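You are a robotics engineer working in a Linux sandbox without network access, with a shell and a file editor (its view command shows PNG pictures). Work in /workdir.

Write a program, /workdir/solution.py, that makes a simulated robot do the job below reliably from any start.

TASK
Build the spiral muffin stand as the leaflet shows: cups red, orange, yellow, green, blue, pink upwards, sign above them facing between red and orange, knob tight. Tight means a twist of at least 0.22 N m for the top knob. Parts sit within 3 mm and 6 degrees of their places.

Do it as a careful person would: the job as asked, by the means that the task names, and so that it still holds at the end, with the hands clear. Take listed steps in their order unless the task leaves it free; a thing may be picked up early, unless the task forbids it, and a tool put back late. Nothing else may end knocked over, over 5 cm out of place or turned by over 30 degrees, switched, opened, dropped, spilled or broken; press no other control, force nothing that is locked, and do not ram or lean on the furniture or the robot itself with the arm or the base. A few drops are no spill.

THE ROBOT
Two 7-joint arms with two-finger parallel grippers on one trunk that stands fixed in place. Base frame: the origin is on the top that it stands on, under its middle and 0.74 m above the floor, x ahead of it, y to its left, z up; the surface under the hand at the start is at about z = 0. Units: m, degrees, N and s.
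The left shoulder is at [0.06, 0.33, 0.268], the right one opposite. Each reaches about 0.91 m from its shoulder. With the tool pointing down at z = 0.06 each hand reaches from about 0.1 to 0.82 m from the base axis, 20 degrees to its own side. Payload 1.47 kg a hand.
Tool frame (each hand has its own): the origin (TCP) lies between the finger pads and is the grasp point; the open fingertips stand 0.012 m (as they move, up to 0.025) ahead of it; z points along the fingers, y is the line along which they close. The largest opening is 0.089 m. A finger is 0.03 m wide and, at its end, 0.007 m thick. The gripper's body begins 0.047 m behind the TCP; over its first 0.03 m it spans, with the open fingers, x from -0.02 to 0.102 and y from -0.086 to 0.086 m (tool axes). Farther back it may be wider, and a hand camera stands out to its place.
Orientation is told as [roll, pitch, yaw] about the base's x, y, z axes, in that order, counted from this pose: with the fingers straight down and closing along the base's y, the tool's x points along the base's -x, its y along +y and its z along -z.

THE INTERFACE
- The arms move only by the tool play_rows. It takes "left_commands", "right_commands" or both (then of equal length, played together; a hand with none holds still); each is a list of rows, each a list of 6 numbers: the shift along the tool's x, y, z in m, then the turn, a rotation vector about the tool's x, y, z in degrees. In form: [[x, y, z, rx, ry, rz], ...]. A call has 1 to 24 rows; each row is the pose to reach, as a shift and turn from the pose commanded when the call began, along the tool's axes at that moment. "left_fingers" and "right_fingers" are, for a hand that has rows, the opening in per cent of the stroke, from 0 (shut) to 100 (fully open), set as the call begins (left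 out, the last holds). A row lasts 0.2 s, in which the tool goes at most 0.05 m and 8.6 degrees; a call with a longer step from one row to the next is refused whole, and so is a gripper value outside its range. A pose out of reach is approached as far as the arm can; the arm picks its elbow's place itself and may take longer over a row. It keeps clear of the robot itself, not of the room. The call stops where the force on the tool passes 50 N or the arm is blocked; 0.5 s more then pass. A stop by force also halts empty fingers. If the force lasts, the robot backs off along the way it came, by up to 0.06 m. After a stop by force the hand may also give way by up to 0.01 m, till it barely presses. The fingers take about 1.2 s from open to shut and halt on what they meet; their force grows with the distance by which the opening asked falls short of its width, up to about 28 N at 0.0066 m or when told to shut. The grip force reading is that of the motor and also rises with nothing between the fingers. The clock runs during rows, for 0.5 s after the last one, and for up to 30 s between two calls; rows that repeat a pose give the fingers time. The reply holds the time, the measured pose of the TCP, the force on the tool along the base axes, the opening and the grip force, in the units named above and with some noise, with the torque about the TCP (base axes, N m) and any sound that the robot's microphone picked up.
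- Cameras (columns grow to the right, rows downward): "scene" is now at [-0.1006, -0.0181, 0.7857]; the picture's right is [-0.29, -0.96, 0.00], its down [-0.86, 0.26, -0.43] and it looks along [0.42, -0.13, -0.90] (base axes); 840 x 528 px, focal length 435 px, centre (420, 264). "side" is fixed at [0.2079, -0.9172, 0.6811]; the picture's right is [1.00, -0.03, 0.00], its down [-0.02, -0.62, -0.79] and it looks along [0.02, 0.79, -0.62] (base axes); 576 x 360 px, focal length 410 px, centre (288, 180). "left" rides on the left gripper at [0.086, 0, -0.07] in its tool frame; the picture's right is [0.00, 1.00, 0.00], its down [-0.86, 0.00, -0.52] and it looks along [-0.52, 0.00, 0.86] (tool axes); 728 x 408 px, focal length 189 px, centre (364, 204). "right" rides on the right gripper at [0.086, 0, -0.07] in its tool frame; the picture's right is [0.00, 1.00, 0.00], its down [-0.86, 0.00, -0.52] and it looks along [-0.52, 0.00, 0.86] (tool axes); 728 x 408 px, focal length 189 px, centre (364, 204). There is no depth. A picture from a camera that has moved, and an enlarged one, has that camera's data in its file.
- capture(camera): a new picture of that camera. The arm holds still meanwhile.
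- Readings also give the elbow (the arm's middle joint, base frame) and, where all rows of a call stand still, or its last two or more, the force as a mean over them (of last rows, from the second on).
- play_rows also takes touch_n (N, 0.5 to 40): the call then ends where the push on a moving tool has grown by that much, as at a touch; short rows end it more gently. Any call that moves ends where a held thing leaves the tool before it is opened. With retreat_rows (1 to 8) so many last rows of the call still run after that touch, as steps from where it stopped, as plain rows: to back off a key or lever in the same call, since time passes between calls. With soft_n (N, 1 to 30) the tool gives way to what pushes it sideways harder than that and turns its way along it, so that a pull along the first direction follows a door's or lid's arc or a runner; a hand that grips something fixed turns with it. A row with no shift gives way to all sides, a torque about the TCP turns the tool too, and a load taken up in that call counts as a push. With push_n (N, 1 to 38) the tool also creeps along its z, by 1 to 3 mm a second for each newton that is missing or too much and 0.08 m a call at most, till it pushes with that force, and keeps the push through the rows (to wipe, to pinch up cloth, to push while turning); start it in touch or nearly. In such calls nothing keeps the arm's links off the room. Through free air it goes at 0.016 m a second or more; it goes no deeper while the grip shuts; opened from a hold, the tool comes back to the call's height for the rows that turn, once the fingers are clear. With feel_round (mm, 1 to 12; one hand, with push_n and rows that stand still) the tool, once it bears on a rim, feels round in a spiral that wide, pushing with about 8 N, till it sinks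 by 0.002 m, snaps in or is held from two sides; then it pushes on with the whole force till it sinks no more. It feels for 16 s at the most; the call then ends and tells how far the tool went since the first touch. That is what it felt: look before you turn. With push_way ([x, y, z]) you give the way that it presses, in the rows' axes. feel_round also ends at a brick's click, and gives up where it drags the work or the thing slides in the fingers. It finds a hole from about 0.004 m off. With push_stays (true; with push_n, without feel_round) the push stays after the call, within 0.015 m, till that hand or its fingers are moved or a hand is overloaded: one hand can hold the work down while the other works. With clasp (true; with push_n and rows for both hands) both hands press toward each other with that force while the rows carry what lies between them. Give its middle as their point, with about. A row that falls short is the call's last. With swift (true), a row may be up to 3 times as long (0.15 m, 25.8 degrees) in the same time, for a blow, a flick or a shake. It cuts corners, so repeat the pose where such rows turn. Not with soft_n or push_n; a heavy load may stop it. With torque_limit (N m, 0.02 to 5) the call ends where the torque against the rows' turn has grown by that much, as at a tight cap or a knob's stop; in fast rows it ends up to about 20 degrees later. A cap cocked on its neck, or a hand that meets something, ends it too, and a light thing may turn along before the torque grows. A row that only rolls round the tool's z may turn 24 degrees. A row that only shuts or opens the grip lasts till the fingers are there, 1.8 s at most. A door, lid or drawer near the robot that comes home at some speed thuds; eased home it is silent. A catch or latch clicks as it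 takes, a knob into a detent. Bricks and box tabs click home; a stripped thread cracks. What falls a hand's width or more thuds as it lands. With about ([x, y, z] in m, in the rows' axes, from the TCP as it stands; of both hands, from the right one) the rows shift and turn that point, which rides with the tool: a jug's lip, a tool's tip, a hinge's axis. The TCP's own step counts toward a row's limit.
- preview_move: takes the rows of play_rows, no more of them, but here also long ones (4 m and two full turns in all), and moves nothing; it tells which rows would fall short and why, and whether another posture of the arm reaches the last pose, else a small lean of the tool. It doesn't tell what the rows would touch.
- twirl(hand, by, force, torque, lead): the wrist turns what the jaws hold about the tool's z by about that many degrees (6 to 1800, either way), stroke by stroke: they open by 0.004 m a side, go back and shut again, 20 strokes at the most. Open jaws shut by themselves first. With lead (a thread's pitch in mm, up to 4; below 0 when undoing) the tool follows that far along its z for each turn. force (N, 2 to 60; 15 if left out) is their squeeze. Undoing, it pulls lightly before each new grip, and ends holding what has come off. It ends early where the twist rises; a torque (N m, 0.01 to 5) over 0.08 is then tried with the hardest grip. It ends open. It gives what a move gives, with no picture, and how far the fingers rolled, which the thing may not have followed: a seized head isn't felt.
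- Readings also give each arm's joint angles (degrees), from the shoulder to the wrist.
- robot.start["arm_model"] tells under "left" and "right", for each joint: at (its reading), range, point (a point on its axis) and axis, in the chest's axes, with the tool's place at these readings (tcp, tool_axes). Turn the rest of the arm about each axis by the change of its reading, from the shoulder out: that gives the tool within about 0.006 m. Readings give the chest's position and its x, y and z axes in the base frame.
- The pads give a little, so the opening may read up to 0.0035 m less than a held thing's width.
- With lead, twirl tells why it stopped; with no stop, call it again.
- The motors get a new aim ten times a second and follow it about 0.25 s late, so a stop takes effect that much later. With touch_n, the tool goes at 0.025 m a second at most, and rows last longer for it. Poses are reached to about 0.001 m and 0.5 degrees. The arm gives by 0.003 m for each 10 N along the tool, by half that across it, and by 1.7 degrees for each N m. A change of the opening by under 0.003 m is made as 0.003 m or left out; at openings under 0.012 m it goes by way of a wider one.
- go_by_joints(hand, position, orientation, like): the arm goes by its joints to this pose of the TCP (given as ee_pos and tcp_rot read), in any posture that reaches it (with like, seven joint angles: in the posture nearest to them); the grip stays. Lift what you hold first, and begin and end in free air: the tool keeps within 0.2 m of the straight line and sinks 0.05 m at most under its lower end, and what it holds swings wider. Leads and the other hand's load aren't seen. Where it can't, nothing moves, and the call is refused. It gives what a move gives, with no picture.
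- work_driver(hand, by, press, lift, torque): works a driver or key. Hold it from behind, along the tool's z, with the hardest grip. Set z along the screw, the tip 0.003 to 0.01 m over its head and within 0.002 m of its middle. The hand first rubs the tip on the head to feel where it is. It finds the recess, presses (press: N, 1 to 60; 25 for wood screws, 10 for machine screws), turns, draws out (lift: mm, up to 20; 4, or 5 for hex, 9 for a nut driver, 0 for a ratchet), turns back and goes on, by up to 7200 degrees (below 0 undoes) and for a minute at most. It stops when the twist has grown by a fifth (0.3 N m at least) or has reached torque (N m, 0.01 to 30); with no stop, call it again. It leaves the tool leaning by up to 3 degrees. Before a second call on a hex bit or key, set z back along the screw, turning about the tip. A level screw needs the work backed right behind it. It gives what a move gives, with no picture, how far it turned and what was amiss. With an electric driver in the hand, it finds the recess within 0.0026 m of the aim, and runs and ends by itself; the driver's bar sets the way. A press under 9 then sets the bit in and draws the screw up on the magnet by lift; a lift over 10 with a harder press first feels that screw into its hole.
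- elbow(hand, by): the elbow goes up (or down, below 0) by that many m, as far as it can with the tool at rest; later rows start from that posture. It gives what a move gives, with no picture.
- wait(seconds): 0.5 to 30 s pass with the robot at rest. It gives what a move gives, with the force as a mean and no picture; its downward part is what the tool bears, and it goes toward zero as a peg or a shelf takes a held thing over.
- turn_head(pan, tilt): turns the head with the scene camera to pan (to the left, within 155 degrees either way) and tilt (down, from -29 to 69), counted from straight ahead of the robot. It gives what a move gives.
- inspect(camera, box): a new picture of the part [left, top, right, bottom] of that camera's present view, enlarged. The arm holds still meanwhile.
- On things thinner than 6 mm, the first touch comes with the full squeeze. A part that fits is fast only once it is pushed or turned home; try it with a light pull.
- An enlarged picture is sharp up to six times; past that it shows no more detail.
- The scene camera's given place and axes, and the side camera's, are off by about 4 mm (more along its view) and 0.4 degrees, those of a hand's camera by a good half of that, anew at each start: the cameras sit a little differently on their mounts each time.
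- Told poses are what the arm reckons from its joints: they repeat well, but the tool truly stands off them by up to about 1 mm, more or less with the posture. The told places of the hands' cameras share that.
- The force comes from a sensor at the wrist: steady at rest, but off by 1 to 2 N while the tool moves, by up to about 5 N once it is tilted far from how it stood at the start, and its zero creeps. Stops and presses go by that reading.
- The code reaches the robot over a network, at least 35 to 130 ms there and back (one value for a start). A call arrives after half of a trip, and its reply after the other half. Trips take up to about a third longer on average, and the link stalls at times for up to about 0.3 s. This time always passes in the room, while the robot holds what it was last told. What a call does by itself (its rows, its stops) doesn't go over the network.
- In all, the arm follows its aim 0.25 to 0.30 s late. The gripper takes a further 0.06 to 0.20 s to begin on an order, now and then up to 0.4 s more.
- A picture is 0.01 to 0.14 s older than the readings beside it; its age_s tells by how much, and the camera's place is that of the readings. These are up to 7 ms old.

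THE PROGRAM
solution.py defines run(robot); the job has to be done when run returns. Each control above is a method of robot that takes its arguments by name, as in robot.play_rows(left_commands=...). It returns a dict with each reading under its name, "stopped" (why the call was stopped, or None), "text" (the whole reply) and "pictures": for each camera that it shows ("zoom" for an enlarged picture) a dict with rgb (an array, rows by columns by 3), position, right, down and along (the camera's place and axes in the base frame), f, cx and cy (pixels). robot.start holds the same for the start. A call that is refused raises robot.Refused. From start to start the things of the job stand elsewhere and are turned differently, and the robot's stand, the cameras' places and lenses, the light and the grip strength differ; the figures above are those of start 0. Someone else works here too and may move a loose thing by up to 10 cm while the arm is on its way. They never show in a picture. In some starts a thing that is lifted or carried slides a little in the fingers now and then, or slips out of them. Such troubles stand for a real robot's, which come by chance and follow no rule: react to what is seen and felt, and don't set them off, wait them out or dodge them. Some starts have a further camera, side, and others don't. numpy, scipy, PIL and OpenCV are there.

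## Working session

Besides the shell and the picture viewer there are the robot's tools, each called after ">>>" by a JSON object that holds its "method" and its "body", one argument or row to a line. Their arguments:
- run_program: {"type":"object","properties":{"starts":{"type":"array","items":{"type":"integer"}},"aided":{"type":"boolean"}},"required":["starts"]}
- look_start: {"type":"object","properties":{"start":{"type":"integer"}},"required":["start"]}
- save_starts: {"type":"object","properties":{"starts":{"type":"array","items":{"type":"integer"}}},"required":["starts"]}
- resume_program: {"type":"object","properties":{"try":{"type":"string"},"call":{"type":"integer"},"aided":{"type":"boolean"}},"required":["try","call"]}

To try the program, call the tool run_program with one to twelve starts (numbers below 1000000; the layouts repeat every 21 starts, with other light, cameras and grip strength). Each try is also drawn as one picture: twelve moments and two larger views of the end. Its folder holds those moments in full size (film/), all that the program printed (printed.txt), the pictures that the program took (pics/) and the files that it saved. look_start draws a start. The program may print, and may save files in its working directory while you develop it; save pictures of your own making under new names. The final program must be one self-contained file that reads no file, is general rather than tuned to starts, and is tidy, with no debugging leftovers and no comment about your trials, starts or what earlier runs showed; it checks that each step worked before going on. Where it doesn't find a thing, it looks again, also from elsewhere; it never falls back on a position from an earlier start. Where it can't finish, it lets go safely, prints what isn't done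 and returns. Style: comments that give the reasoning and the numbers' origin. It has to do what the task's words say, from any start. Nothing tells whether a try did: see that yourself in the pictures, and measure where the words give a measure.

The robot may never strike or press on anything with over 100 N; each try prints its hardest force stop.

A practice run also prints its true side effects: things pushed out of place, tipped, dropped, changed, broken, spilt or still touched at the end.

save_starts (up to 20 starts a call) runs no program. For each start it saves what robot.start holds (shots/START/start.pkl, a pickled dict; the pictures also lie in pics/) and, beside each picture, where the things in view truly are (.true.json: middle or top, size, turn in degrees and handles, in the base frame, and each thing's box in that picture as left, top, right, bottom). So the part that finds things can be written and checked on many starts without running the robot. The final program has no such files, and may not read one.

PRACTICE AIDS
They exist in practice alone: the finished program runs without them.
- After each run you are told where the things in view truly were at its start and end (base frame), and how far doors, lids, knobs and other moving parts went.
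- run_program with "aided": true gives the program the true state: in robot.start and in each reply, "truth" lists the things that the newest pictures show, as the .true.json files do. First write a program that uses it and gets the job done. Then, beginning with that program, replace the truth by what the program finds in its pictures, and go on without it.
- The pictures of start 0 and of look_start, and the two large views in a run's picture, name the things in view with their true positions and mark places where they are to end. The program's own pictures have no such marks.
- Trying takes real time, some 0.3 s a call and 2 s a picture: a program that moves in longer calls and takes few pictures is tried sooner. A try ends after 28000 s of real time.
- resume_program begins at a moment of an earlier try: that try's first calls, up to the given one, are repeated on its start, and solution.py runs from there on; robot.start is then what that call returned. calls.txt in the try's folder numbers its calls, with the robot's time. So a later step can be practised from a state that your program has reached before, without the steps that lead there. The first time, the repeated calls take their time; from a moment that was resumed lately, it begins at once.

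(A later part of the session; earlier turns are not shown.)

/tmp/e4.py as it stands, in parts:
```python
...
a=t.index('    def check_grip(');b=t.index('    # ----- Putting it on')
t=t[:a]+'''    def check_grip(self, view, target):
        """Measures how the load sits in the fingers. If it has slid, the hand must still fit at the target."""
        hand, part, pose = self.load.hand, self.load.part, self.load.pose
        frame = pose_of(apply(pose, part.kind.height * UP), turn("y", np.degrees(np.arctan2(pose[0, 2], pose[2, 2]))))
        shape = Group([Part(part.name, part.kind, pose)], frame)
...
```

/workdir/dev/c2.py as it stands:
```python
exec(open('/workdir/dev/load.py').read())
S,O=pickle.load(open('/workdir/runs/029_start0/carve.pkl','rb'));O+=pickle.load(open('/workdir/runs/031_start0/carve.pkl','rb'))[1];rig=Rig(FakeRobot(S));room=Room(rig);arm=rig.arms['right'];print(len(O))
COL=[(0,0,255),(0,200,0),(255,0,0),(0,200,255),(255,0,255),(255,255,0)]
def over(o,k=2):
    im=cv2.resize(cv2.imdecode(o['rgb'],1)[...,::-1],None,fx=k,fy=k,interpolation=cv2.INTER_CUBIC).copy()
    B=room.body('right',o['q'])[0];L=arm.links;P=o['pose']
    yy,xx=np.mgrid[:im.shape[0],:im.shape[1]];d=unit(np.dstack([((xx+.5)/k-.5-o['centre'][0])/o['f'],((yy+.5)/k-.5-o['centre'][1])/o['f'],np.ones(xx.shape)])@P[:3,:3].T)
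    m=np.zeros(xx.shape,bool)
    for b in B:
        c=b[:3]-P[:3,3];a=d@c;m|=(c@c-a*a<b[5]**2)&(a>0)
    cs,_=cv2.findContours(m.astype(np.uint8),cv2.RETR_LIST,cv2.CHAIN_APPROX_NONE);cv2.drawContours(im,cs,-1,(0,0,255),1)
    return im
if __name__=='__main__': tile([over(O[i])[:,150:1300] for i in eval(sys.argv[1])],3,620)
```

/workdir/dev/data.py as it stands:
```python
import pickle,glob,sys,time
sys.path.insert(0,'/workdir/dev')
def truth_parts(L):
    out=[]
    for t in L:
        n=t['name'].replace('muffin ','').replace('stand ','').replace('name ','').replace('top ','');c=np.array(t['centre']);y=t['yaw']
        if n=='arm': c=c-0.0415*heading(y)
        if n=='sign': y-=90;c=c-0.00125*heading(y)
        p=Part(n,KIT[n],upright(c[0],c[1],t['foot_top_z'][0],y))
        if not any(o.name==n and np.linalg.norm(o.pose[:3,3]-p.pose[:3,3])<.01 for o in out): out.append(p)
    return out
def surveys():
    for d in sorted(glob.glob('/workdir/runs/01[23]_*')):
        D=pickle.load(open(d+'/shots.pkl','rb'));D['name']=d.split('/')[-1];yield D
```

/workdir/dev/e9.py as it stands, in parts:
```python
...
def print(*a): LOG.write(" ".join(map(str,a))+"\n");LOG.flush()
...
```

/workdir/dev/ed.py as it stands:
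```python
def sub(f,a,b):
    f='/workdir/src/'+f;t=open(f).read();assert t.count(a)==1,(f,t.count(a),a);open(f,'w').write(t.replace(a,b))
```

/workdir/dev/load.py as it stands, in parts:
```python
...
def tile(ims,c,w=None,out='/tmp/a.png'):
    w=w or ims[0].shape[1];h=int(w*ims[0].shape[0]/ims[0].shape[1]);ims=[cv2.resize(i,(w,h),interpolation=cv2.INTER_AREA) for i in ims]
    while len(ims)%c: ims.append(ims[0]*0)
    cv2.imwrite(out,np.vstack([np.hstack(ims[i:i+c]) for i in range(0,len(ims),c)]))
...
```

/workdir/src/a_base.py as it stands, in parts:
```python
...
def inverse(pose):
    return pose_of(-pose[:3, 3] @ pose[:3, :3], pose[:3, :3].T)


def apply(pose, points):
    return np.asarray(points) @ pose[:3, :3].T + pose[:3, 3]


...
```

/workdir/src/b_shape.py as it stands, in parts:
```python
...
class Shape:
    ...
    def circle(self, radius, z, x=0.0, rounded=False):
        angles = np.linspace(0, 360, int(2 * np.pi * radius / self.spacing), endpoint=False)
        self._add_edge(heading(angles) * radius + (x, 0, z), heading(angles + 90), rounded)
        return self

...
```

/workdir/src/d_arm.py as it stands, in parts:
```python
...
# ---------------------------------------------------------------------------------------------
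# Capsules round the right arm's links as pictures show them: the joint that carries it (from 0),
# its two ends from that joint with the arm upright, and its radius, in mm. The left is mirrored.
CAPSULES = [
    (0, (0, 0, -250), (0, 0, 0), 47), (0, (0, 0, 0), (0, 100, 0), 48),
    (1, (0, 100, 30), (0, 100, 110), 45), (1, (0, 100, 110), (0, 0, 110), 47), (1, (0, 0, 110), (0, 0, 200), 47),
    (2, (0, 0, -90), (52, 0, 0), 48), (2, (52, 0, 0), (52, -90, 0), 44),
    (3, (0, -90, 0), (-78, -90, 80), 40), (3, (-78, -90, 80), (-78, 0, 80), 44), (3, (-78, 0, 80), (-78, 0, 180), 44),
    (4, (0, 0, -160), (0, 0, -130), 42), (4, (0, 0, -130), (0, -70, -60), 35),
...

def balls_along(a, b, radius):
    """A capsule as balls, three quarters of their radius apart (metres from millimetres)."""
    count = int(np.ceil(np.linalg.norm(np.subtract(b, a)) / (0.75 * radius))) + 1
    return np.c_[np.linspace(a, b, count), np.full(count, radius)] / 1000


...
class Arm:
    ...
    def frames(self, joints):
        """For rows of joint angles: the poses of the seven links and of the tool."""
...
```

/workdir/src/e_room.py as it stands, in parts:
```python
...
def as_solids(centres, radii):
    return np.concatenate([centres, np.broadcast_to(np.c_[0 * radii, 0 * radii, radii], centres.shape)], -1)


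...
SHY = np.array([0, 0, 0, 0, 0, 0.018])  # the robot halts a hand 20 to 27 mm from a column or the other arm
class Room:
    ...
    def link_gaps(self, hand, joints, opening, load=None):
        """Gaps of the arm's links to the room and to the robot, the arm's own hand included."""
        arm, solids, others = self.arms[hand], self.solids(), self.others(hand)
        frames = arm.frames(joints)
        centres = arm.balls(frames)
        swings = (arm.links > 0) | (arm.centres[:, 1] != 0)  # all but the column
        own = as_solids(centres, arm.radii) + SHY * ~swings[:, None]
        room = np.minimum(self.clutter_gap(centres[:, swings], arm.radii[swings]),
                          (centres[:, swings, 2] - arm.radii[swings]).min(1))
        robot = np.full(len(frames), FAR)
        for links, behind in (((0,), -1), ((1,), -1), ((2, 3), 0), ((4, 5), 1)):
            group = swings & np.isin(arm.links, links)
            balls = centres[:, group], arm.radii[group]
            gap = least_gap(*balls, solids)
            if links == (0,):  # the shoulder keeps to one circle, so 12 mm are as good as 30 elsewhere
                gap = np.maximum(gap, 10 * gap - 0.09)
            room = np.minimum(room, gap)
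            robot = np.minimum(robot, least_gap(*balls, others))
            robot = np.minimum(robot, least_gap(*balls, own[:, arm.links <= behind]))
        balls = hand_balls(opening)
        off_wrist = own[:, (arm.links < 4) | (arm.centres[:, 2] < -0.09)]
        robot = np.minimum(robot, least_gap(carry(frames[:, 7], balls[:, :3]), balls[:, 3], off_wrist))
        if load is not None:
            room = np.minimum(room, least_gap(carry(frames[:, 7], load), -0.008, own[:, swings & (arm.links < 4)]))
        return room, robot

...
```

>>> {"method": "run_program", "body": {
  "starts": [0],
  "aided": true
}}

```text
start 0: the program ran to its end; ended at 583 s after 487 calls; force stops 0; side effects: none; picture: runs/031_start0/film.png
truly, at the start (base frame, m): stand foot middle [0.276, -0.091, 0.122], turned -3.0 degrees; thick collar middle [0.065, -0.074, 0.009], turned -3.0 degrees; stand arm middle [0.418, 0.254, 0.013], turned 44.0 degrees; red muffin cup middle [0.216, -0.301, 0.014], turned -96.0 degrees; stand arm middle [0.141, 0.1, 0.013], turned 32.0 degrees; orange muffin cup middle [0.439, 0.074, 0.014], turned -65.0 degrees; stand arm middle [0.319, 0.068, 0.013], turned 173.0 degrees; yellow muffin cup middle [0.492, -0.334, 0.014], turned -85.0 degrees; stand arm middle [0.12, -0.455, 0.013], turned -148.0 degrees; green muffin cup middle [0.138, 0.212, 0.014], turned -113.0 degrees; stand arm middle [0.471, -0.162, 0.013], turned 110.0 degrees; blue muffin cup middle [0.238, -0.415, 0.014], turned -82.0 degrees; stand arm middle [0.309, -0.276, 0.013], turned -111.0 degrees; pink muffin cup middle [0.257, 0.162, 0.014], turned -94.0 degrees; name sign middle [0.386, -0.287, 0.013], turned -104.0 degrees; thin collar middle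 [0.25, 0.259, 0.004], turned 16.0 degrees
truly, at the end (base frame, m): stand foot middle [0.276, -0.091, 0.122], turned -3.0 degrees; thick collar middle [0.065, -0.074, 0.009], turned -3.0 degrees; stand arm middle [0.418, 0.254, 0.013], turned 44.0 degrees; red muffin cup middle [0.216, -0.301, 0.014], turned -96.0 degrees; stand arm middle [0.141, 0.1, 0.013], turned 32.0 degrees; orange muffin cup middle [0.439, 0.074, 0.014], turned -65.0 degrees; stand arm middle [0.319, 0.068, 0.013], turned 173.0 degrees; yellow muffin cup middle [0.492, -0.334, 0.014], turned -85.0 degrees; stand arm middle [0.12, -0.455, 0.013], turned -148.0 degrees; green muffin cup middle [0.138, 0.212, 0.014], turned -113.0 degrees; stand arm middle [0.471, -0.162, 0.013], turned 110.0 degrees; blue muffin cup middle [0.238, -0.415, 0.014], turned -82.0 degrees; stand arm middle [0.309, -0.276, 0.013], turned -111.0 degrees; pink muffin cup middle [0.257, 0.162, 0.014], turned -94.0 degrees; name sign middle [0.386, -0.287, 0.013], turned -104.0 degrees; thin collar middle [0.25, 0.259, 0.004], turned 16.0 degrees
```

```bash
cd /workdir; sed -i "s#030_start0#031_start0#" dev/c2.py; python dev/c2.py "range(30,len(O),8)"
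```

```text
100
```

View /tmp/a.png

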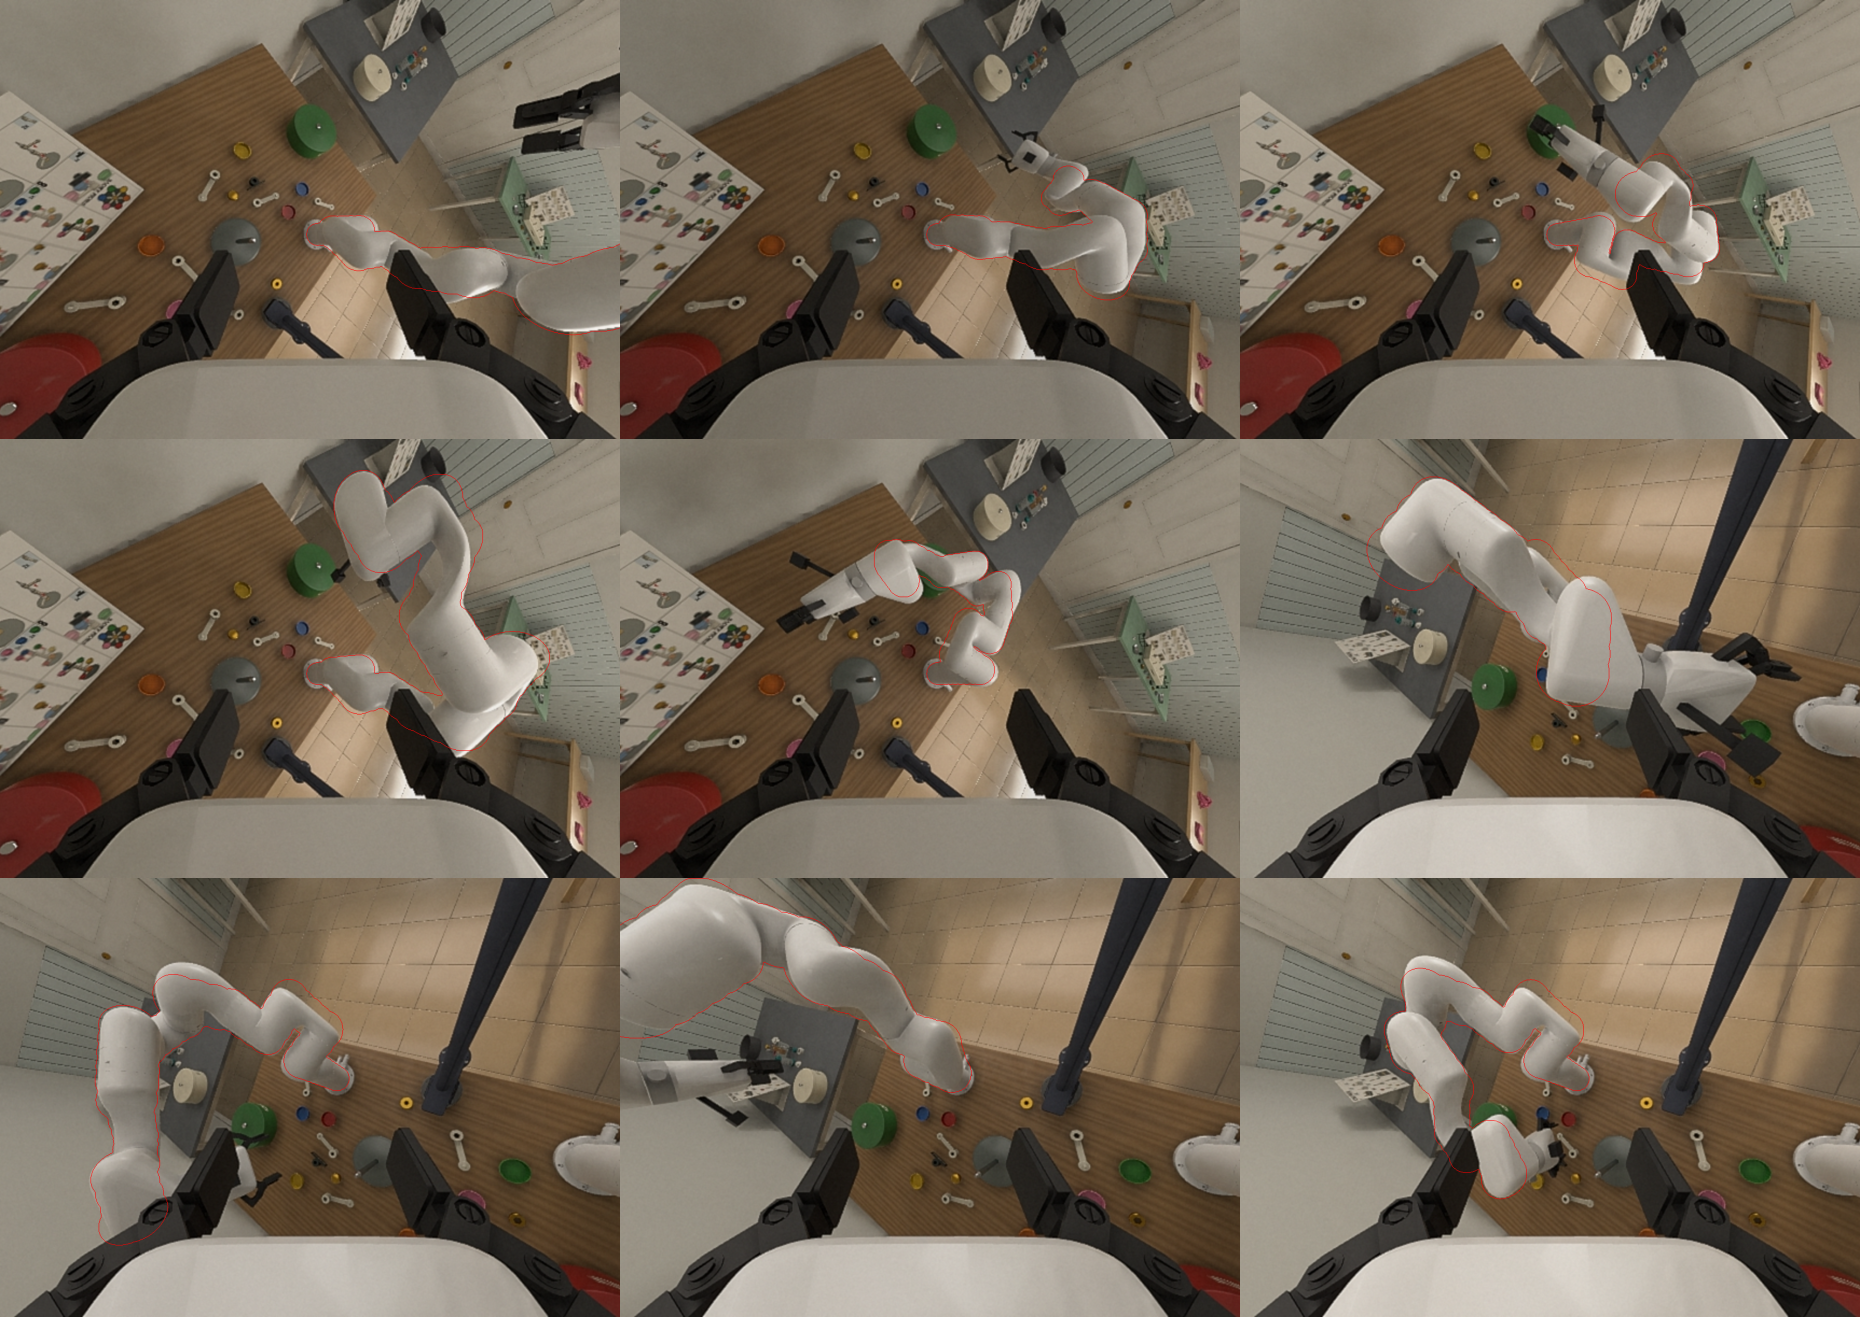

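```bash
cd /workdir; cat > dev/c3.py <<'EOF'
__name__='x';exec(open('/workdir/dev/c2.py').read())
M=[]
for o in O:
    im=cv2.GaussianBlur(cv2.imdecode(o['rgb'],1).astype(np.float32),(0,0),.6);r,g,b=np.moveaxis(im,2,0);s=(r-b)/(r+1)
    bg=((s>.3)&(r>45))|((g>r+2)&(g>65))
    M.append(cv2.morphologyEx(bg.astype(np.uint8),cv2.MORPH_OPEN,np.ones((2,2),np.uint8)))
tile([cv2.imdecode(O[i]['rgb'],1)[...,::-1]*(1-M[i][...,None]) for i in (3,54,70,86)],2,728,'/tmp/b.png')
F=[arm.frames(o['q'])[0] for o in O];H={};st=.004
for l in range(6):
    C,Rr=arm.centres[arm.links==l],arm.radii[arm.links==l];lo=(C.min(0)-.085).round(3);hi=C.max(0)+.085
    G=np.moveaxis(np.mgrid[lo[0]:hi[0]:st,lo[1]:hi[1]:st,lo[2]:hi[2]:st],0,-1);P=G.reshape(-1,3);V=np.zeros(len(P),int);live=np.arange(len(P))
    for o,m,f in zip(O,M,F):
        L=apply(inverse(o['pose'])@f[l],P[live]);u=(o['centre']+o['f']*L[:,:2]/np.maximum(L[:,2:],1e-3)).round().astype(int)
        ok=(u>=0).all(1)&(u<(728,408)).all(1)&(L[:,2]>.05);V[live[ok]]+=m[u[ok,1],u[ok,0]];live=live[V[live]<2]
    h=(V<2).reshape(G.shape[:3]);h=ndimage.binary_opening(h,np.ones((3,3,3)));H[l]=(G,h)
pickle.dump(H,open('/tmp/hull.pkl','wb'))
EOF
cat > dev/c4.py <<'EOF'
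exec(open('/workdir/dev/load.py').read())
H=pickle.load(open('/tmp/hull.pkl','rb'));im=np.full((1300,1900,3),255,np.uint8);k=1.05
for l,(G,h) in H.items():
    P=G[h]*1000;B=np.concatenate([balls_along(a,b,r) for j,a,b,r in CAPSULES if j==l])*1000
    for c,(i,j,d) in enumerate(((0,2,1),(1,2,0),(0,1,2))):
        o=np.array([160+l*315,(290,740,1130)[c]])+(np.array([0,(-110,130,-50,110,-60,0)[l]-60]) if c<2 else 0)
        px=lambda Q:(o+k*Q[:,[i,j]]*(1,-1)).round().astype(int)
        T=h.sum(d);Q=G.min(d)[T>0]*1000
        for u,t in zip(px(Q),T[T>0]): cv2.rectangle(im,tuple(u-2),tuple(u+2),(int(max(60,230-6*t)),)*3,-1)
        for v in range(-300,301,50):
            for w in range(-150,151,50):
                if np.abs(Q[:,j]-v).min()<30: cv2.circle(im,tuple((o+k*np.array([w,-v])).astype(int)),4 if v==w==0 else 2,(255,0,0),-1)
        m=np.zeros(im.shape[:2],np.uint8)
        for u,b in zip(px(B),B): cv2.circle(m,tuple(u),int(round(b[3]*k)),1,-1)
        cv2.drawContours(im,cv2.findContours(m,cv2.RETR_LIST,cv2.CHAIN_APPROX_NONE)[0],-1,(0,0,255),1)
        cv2.putText(im,'%d %s%s'%(l,'xyz'[i],'xyz'[j]),(l*315+5,20+c*450),0,.6,(0,120,0),2)
cv2.imwrite('/tmp/a.png',im)
EOF
python dev/c3.py; python dev/c4.py
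```

```text
100
```

View /tmp/a.png

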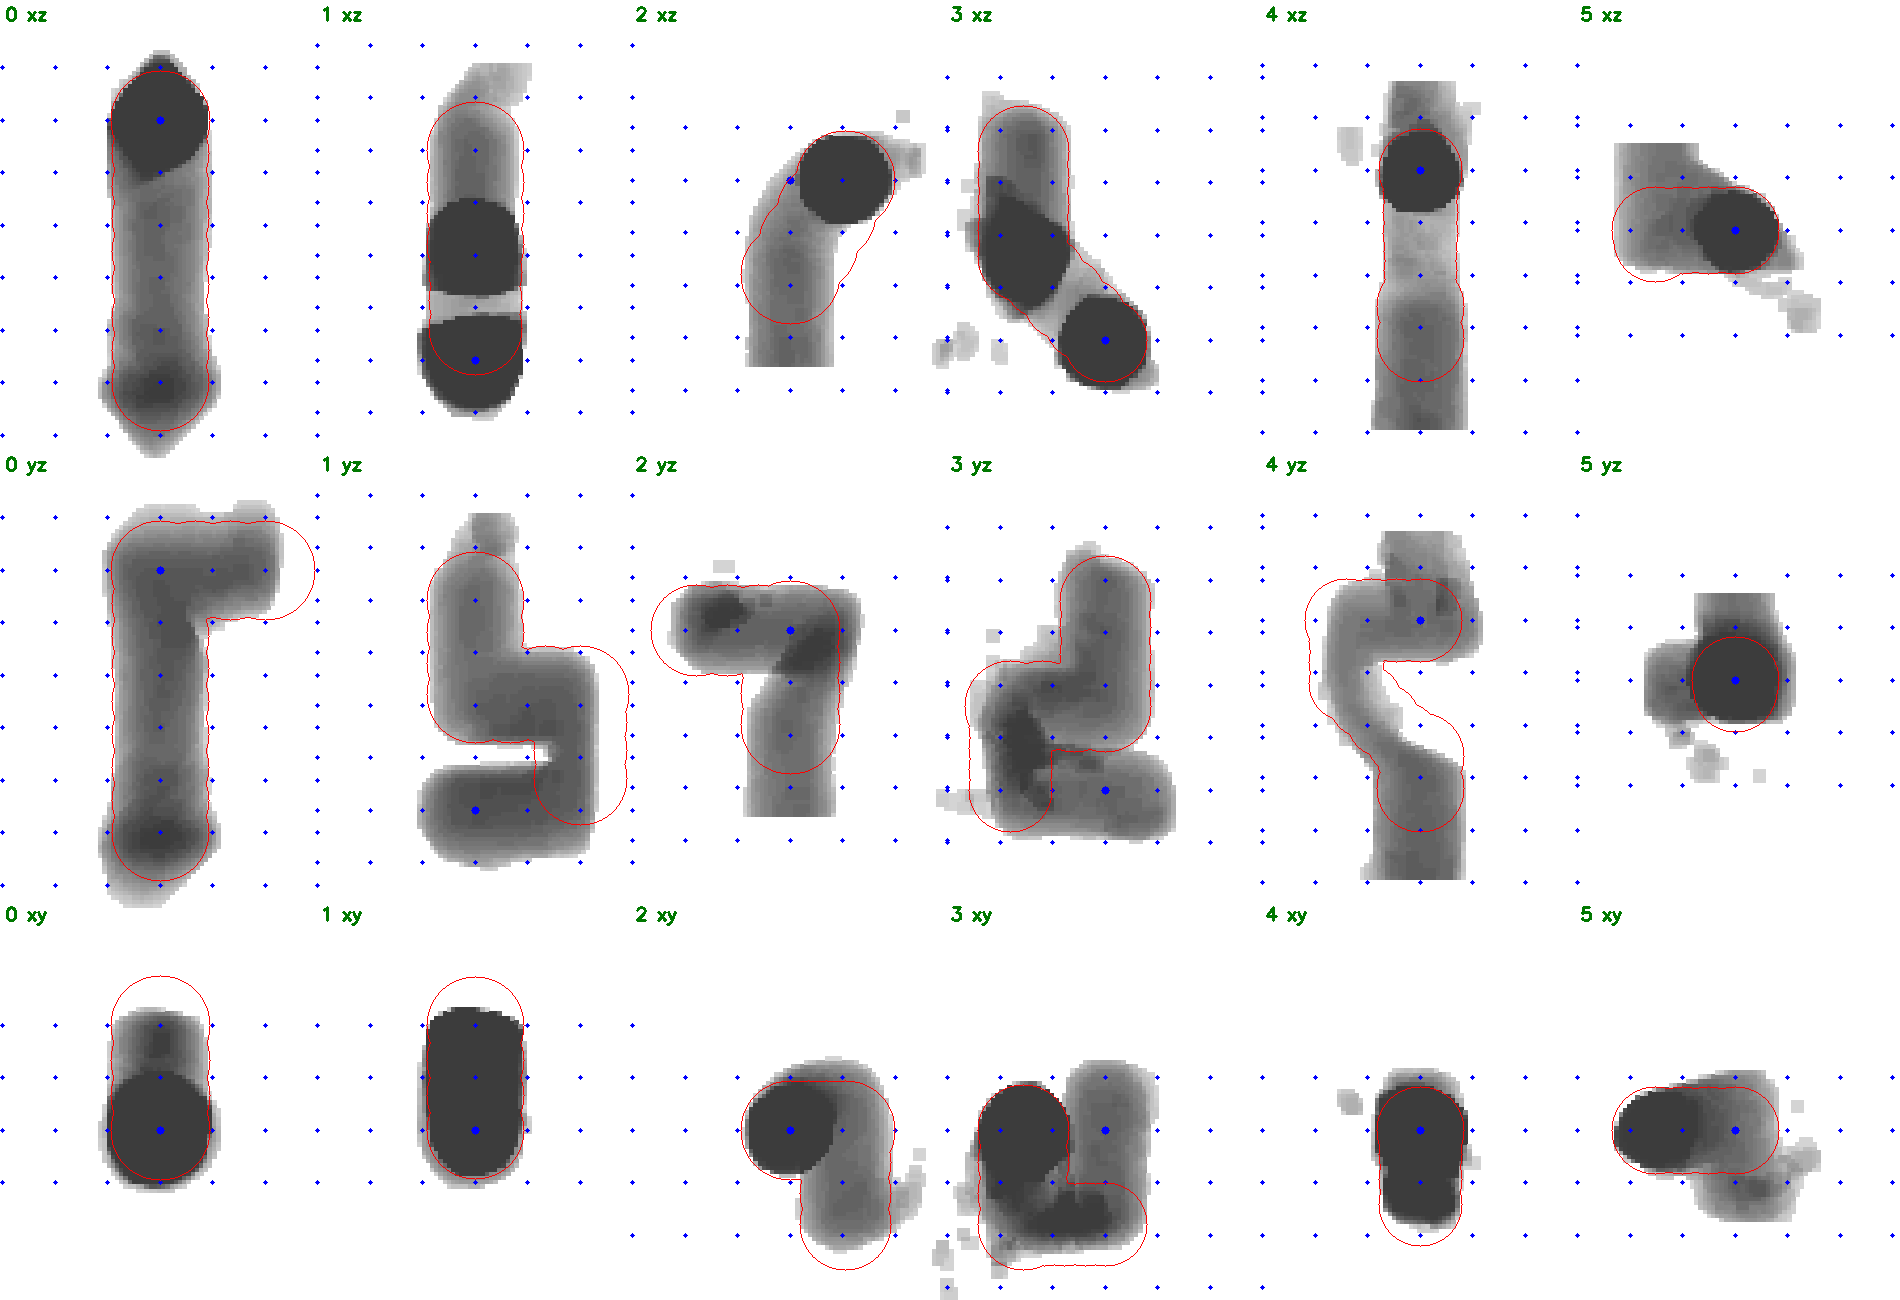

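```bash
cd /workdir; cat > /tmp/e.py <<'EOF'
exec(open('/workdir/dev/ed.py').read())
t=open('/workdir/src/d_arm.py').read();a=t.index('# Capsules round');b=t.index('def balls_along')
t=t[:a]+'''# Capsules round the right arm's links, from its outline in pictures: the joint that carries each
# (from 0), its two ends from that joint with the arm upright, and its radius, in mm. The thin ones
# fill the rims of the shoulder's flat sides, which pass close to the stand. The left is mirrored.
CAPSULES = [
    (0, (0, 0, -250), (0, 0, 0), 47), (0, (0, 35, 0), (0, 70, 0), 47),
    *((0, (-17, y, z), (17, y, z), 28) for y in (-26, 88) for z in (-17, 17)),
    *((1, (x, 88, 45), (x, 88, 127), 28) for x in (-19, 19)),
    (1, (0, 70, 110), (0, 35, 110), 47), (1, (0, 0, 108), (0, 0, 200), 46),
    (2, (0, 0, -80), (22, 20, -20), 44), (2, (52, 28, 0), (52, -76, 0), 46),
    (3, (0, -82, 0), (-78, -82, 80), 42), (3, (-78, -45, 80), (-78, 0, 78), 45), (3, (-78, 0, 115), (-78, 0, 180), 44),
    (4, (0, 0, -170), (0, 0, -140), 43), (4, (0, -25, -110), (0, -62, -45), 34), (4, (0, -55, 0), (0, 22, 0), 42),
    (5, (-25, 10, 0), (-76, 0, -3), 42)]


'''+t[b:]
open('/workdir/src/d_arm.py','w').write(t)
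sub('e_room.py','''        own = as_solids(centres, arm.radii) + SHY * ~swings[:, None]
''','''        own = as_solids(centres, arm.radii) + SHY * (~swings | (arm.links < 2) & (np.abs(arm.centres[:, 1]) > 0.05))[:, None]
''')
EOF
python /tmp/e.py; python dev/c4.py; python - <<'EOF'
exec(open('/workdir/dev/load.py').read())
print(sum(len(balls_along(*c[1:])) for c in CAPSULES))
EOF
```

```text
72
```

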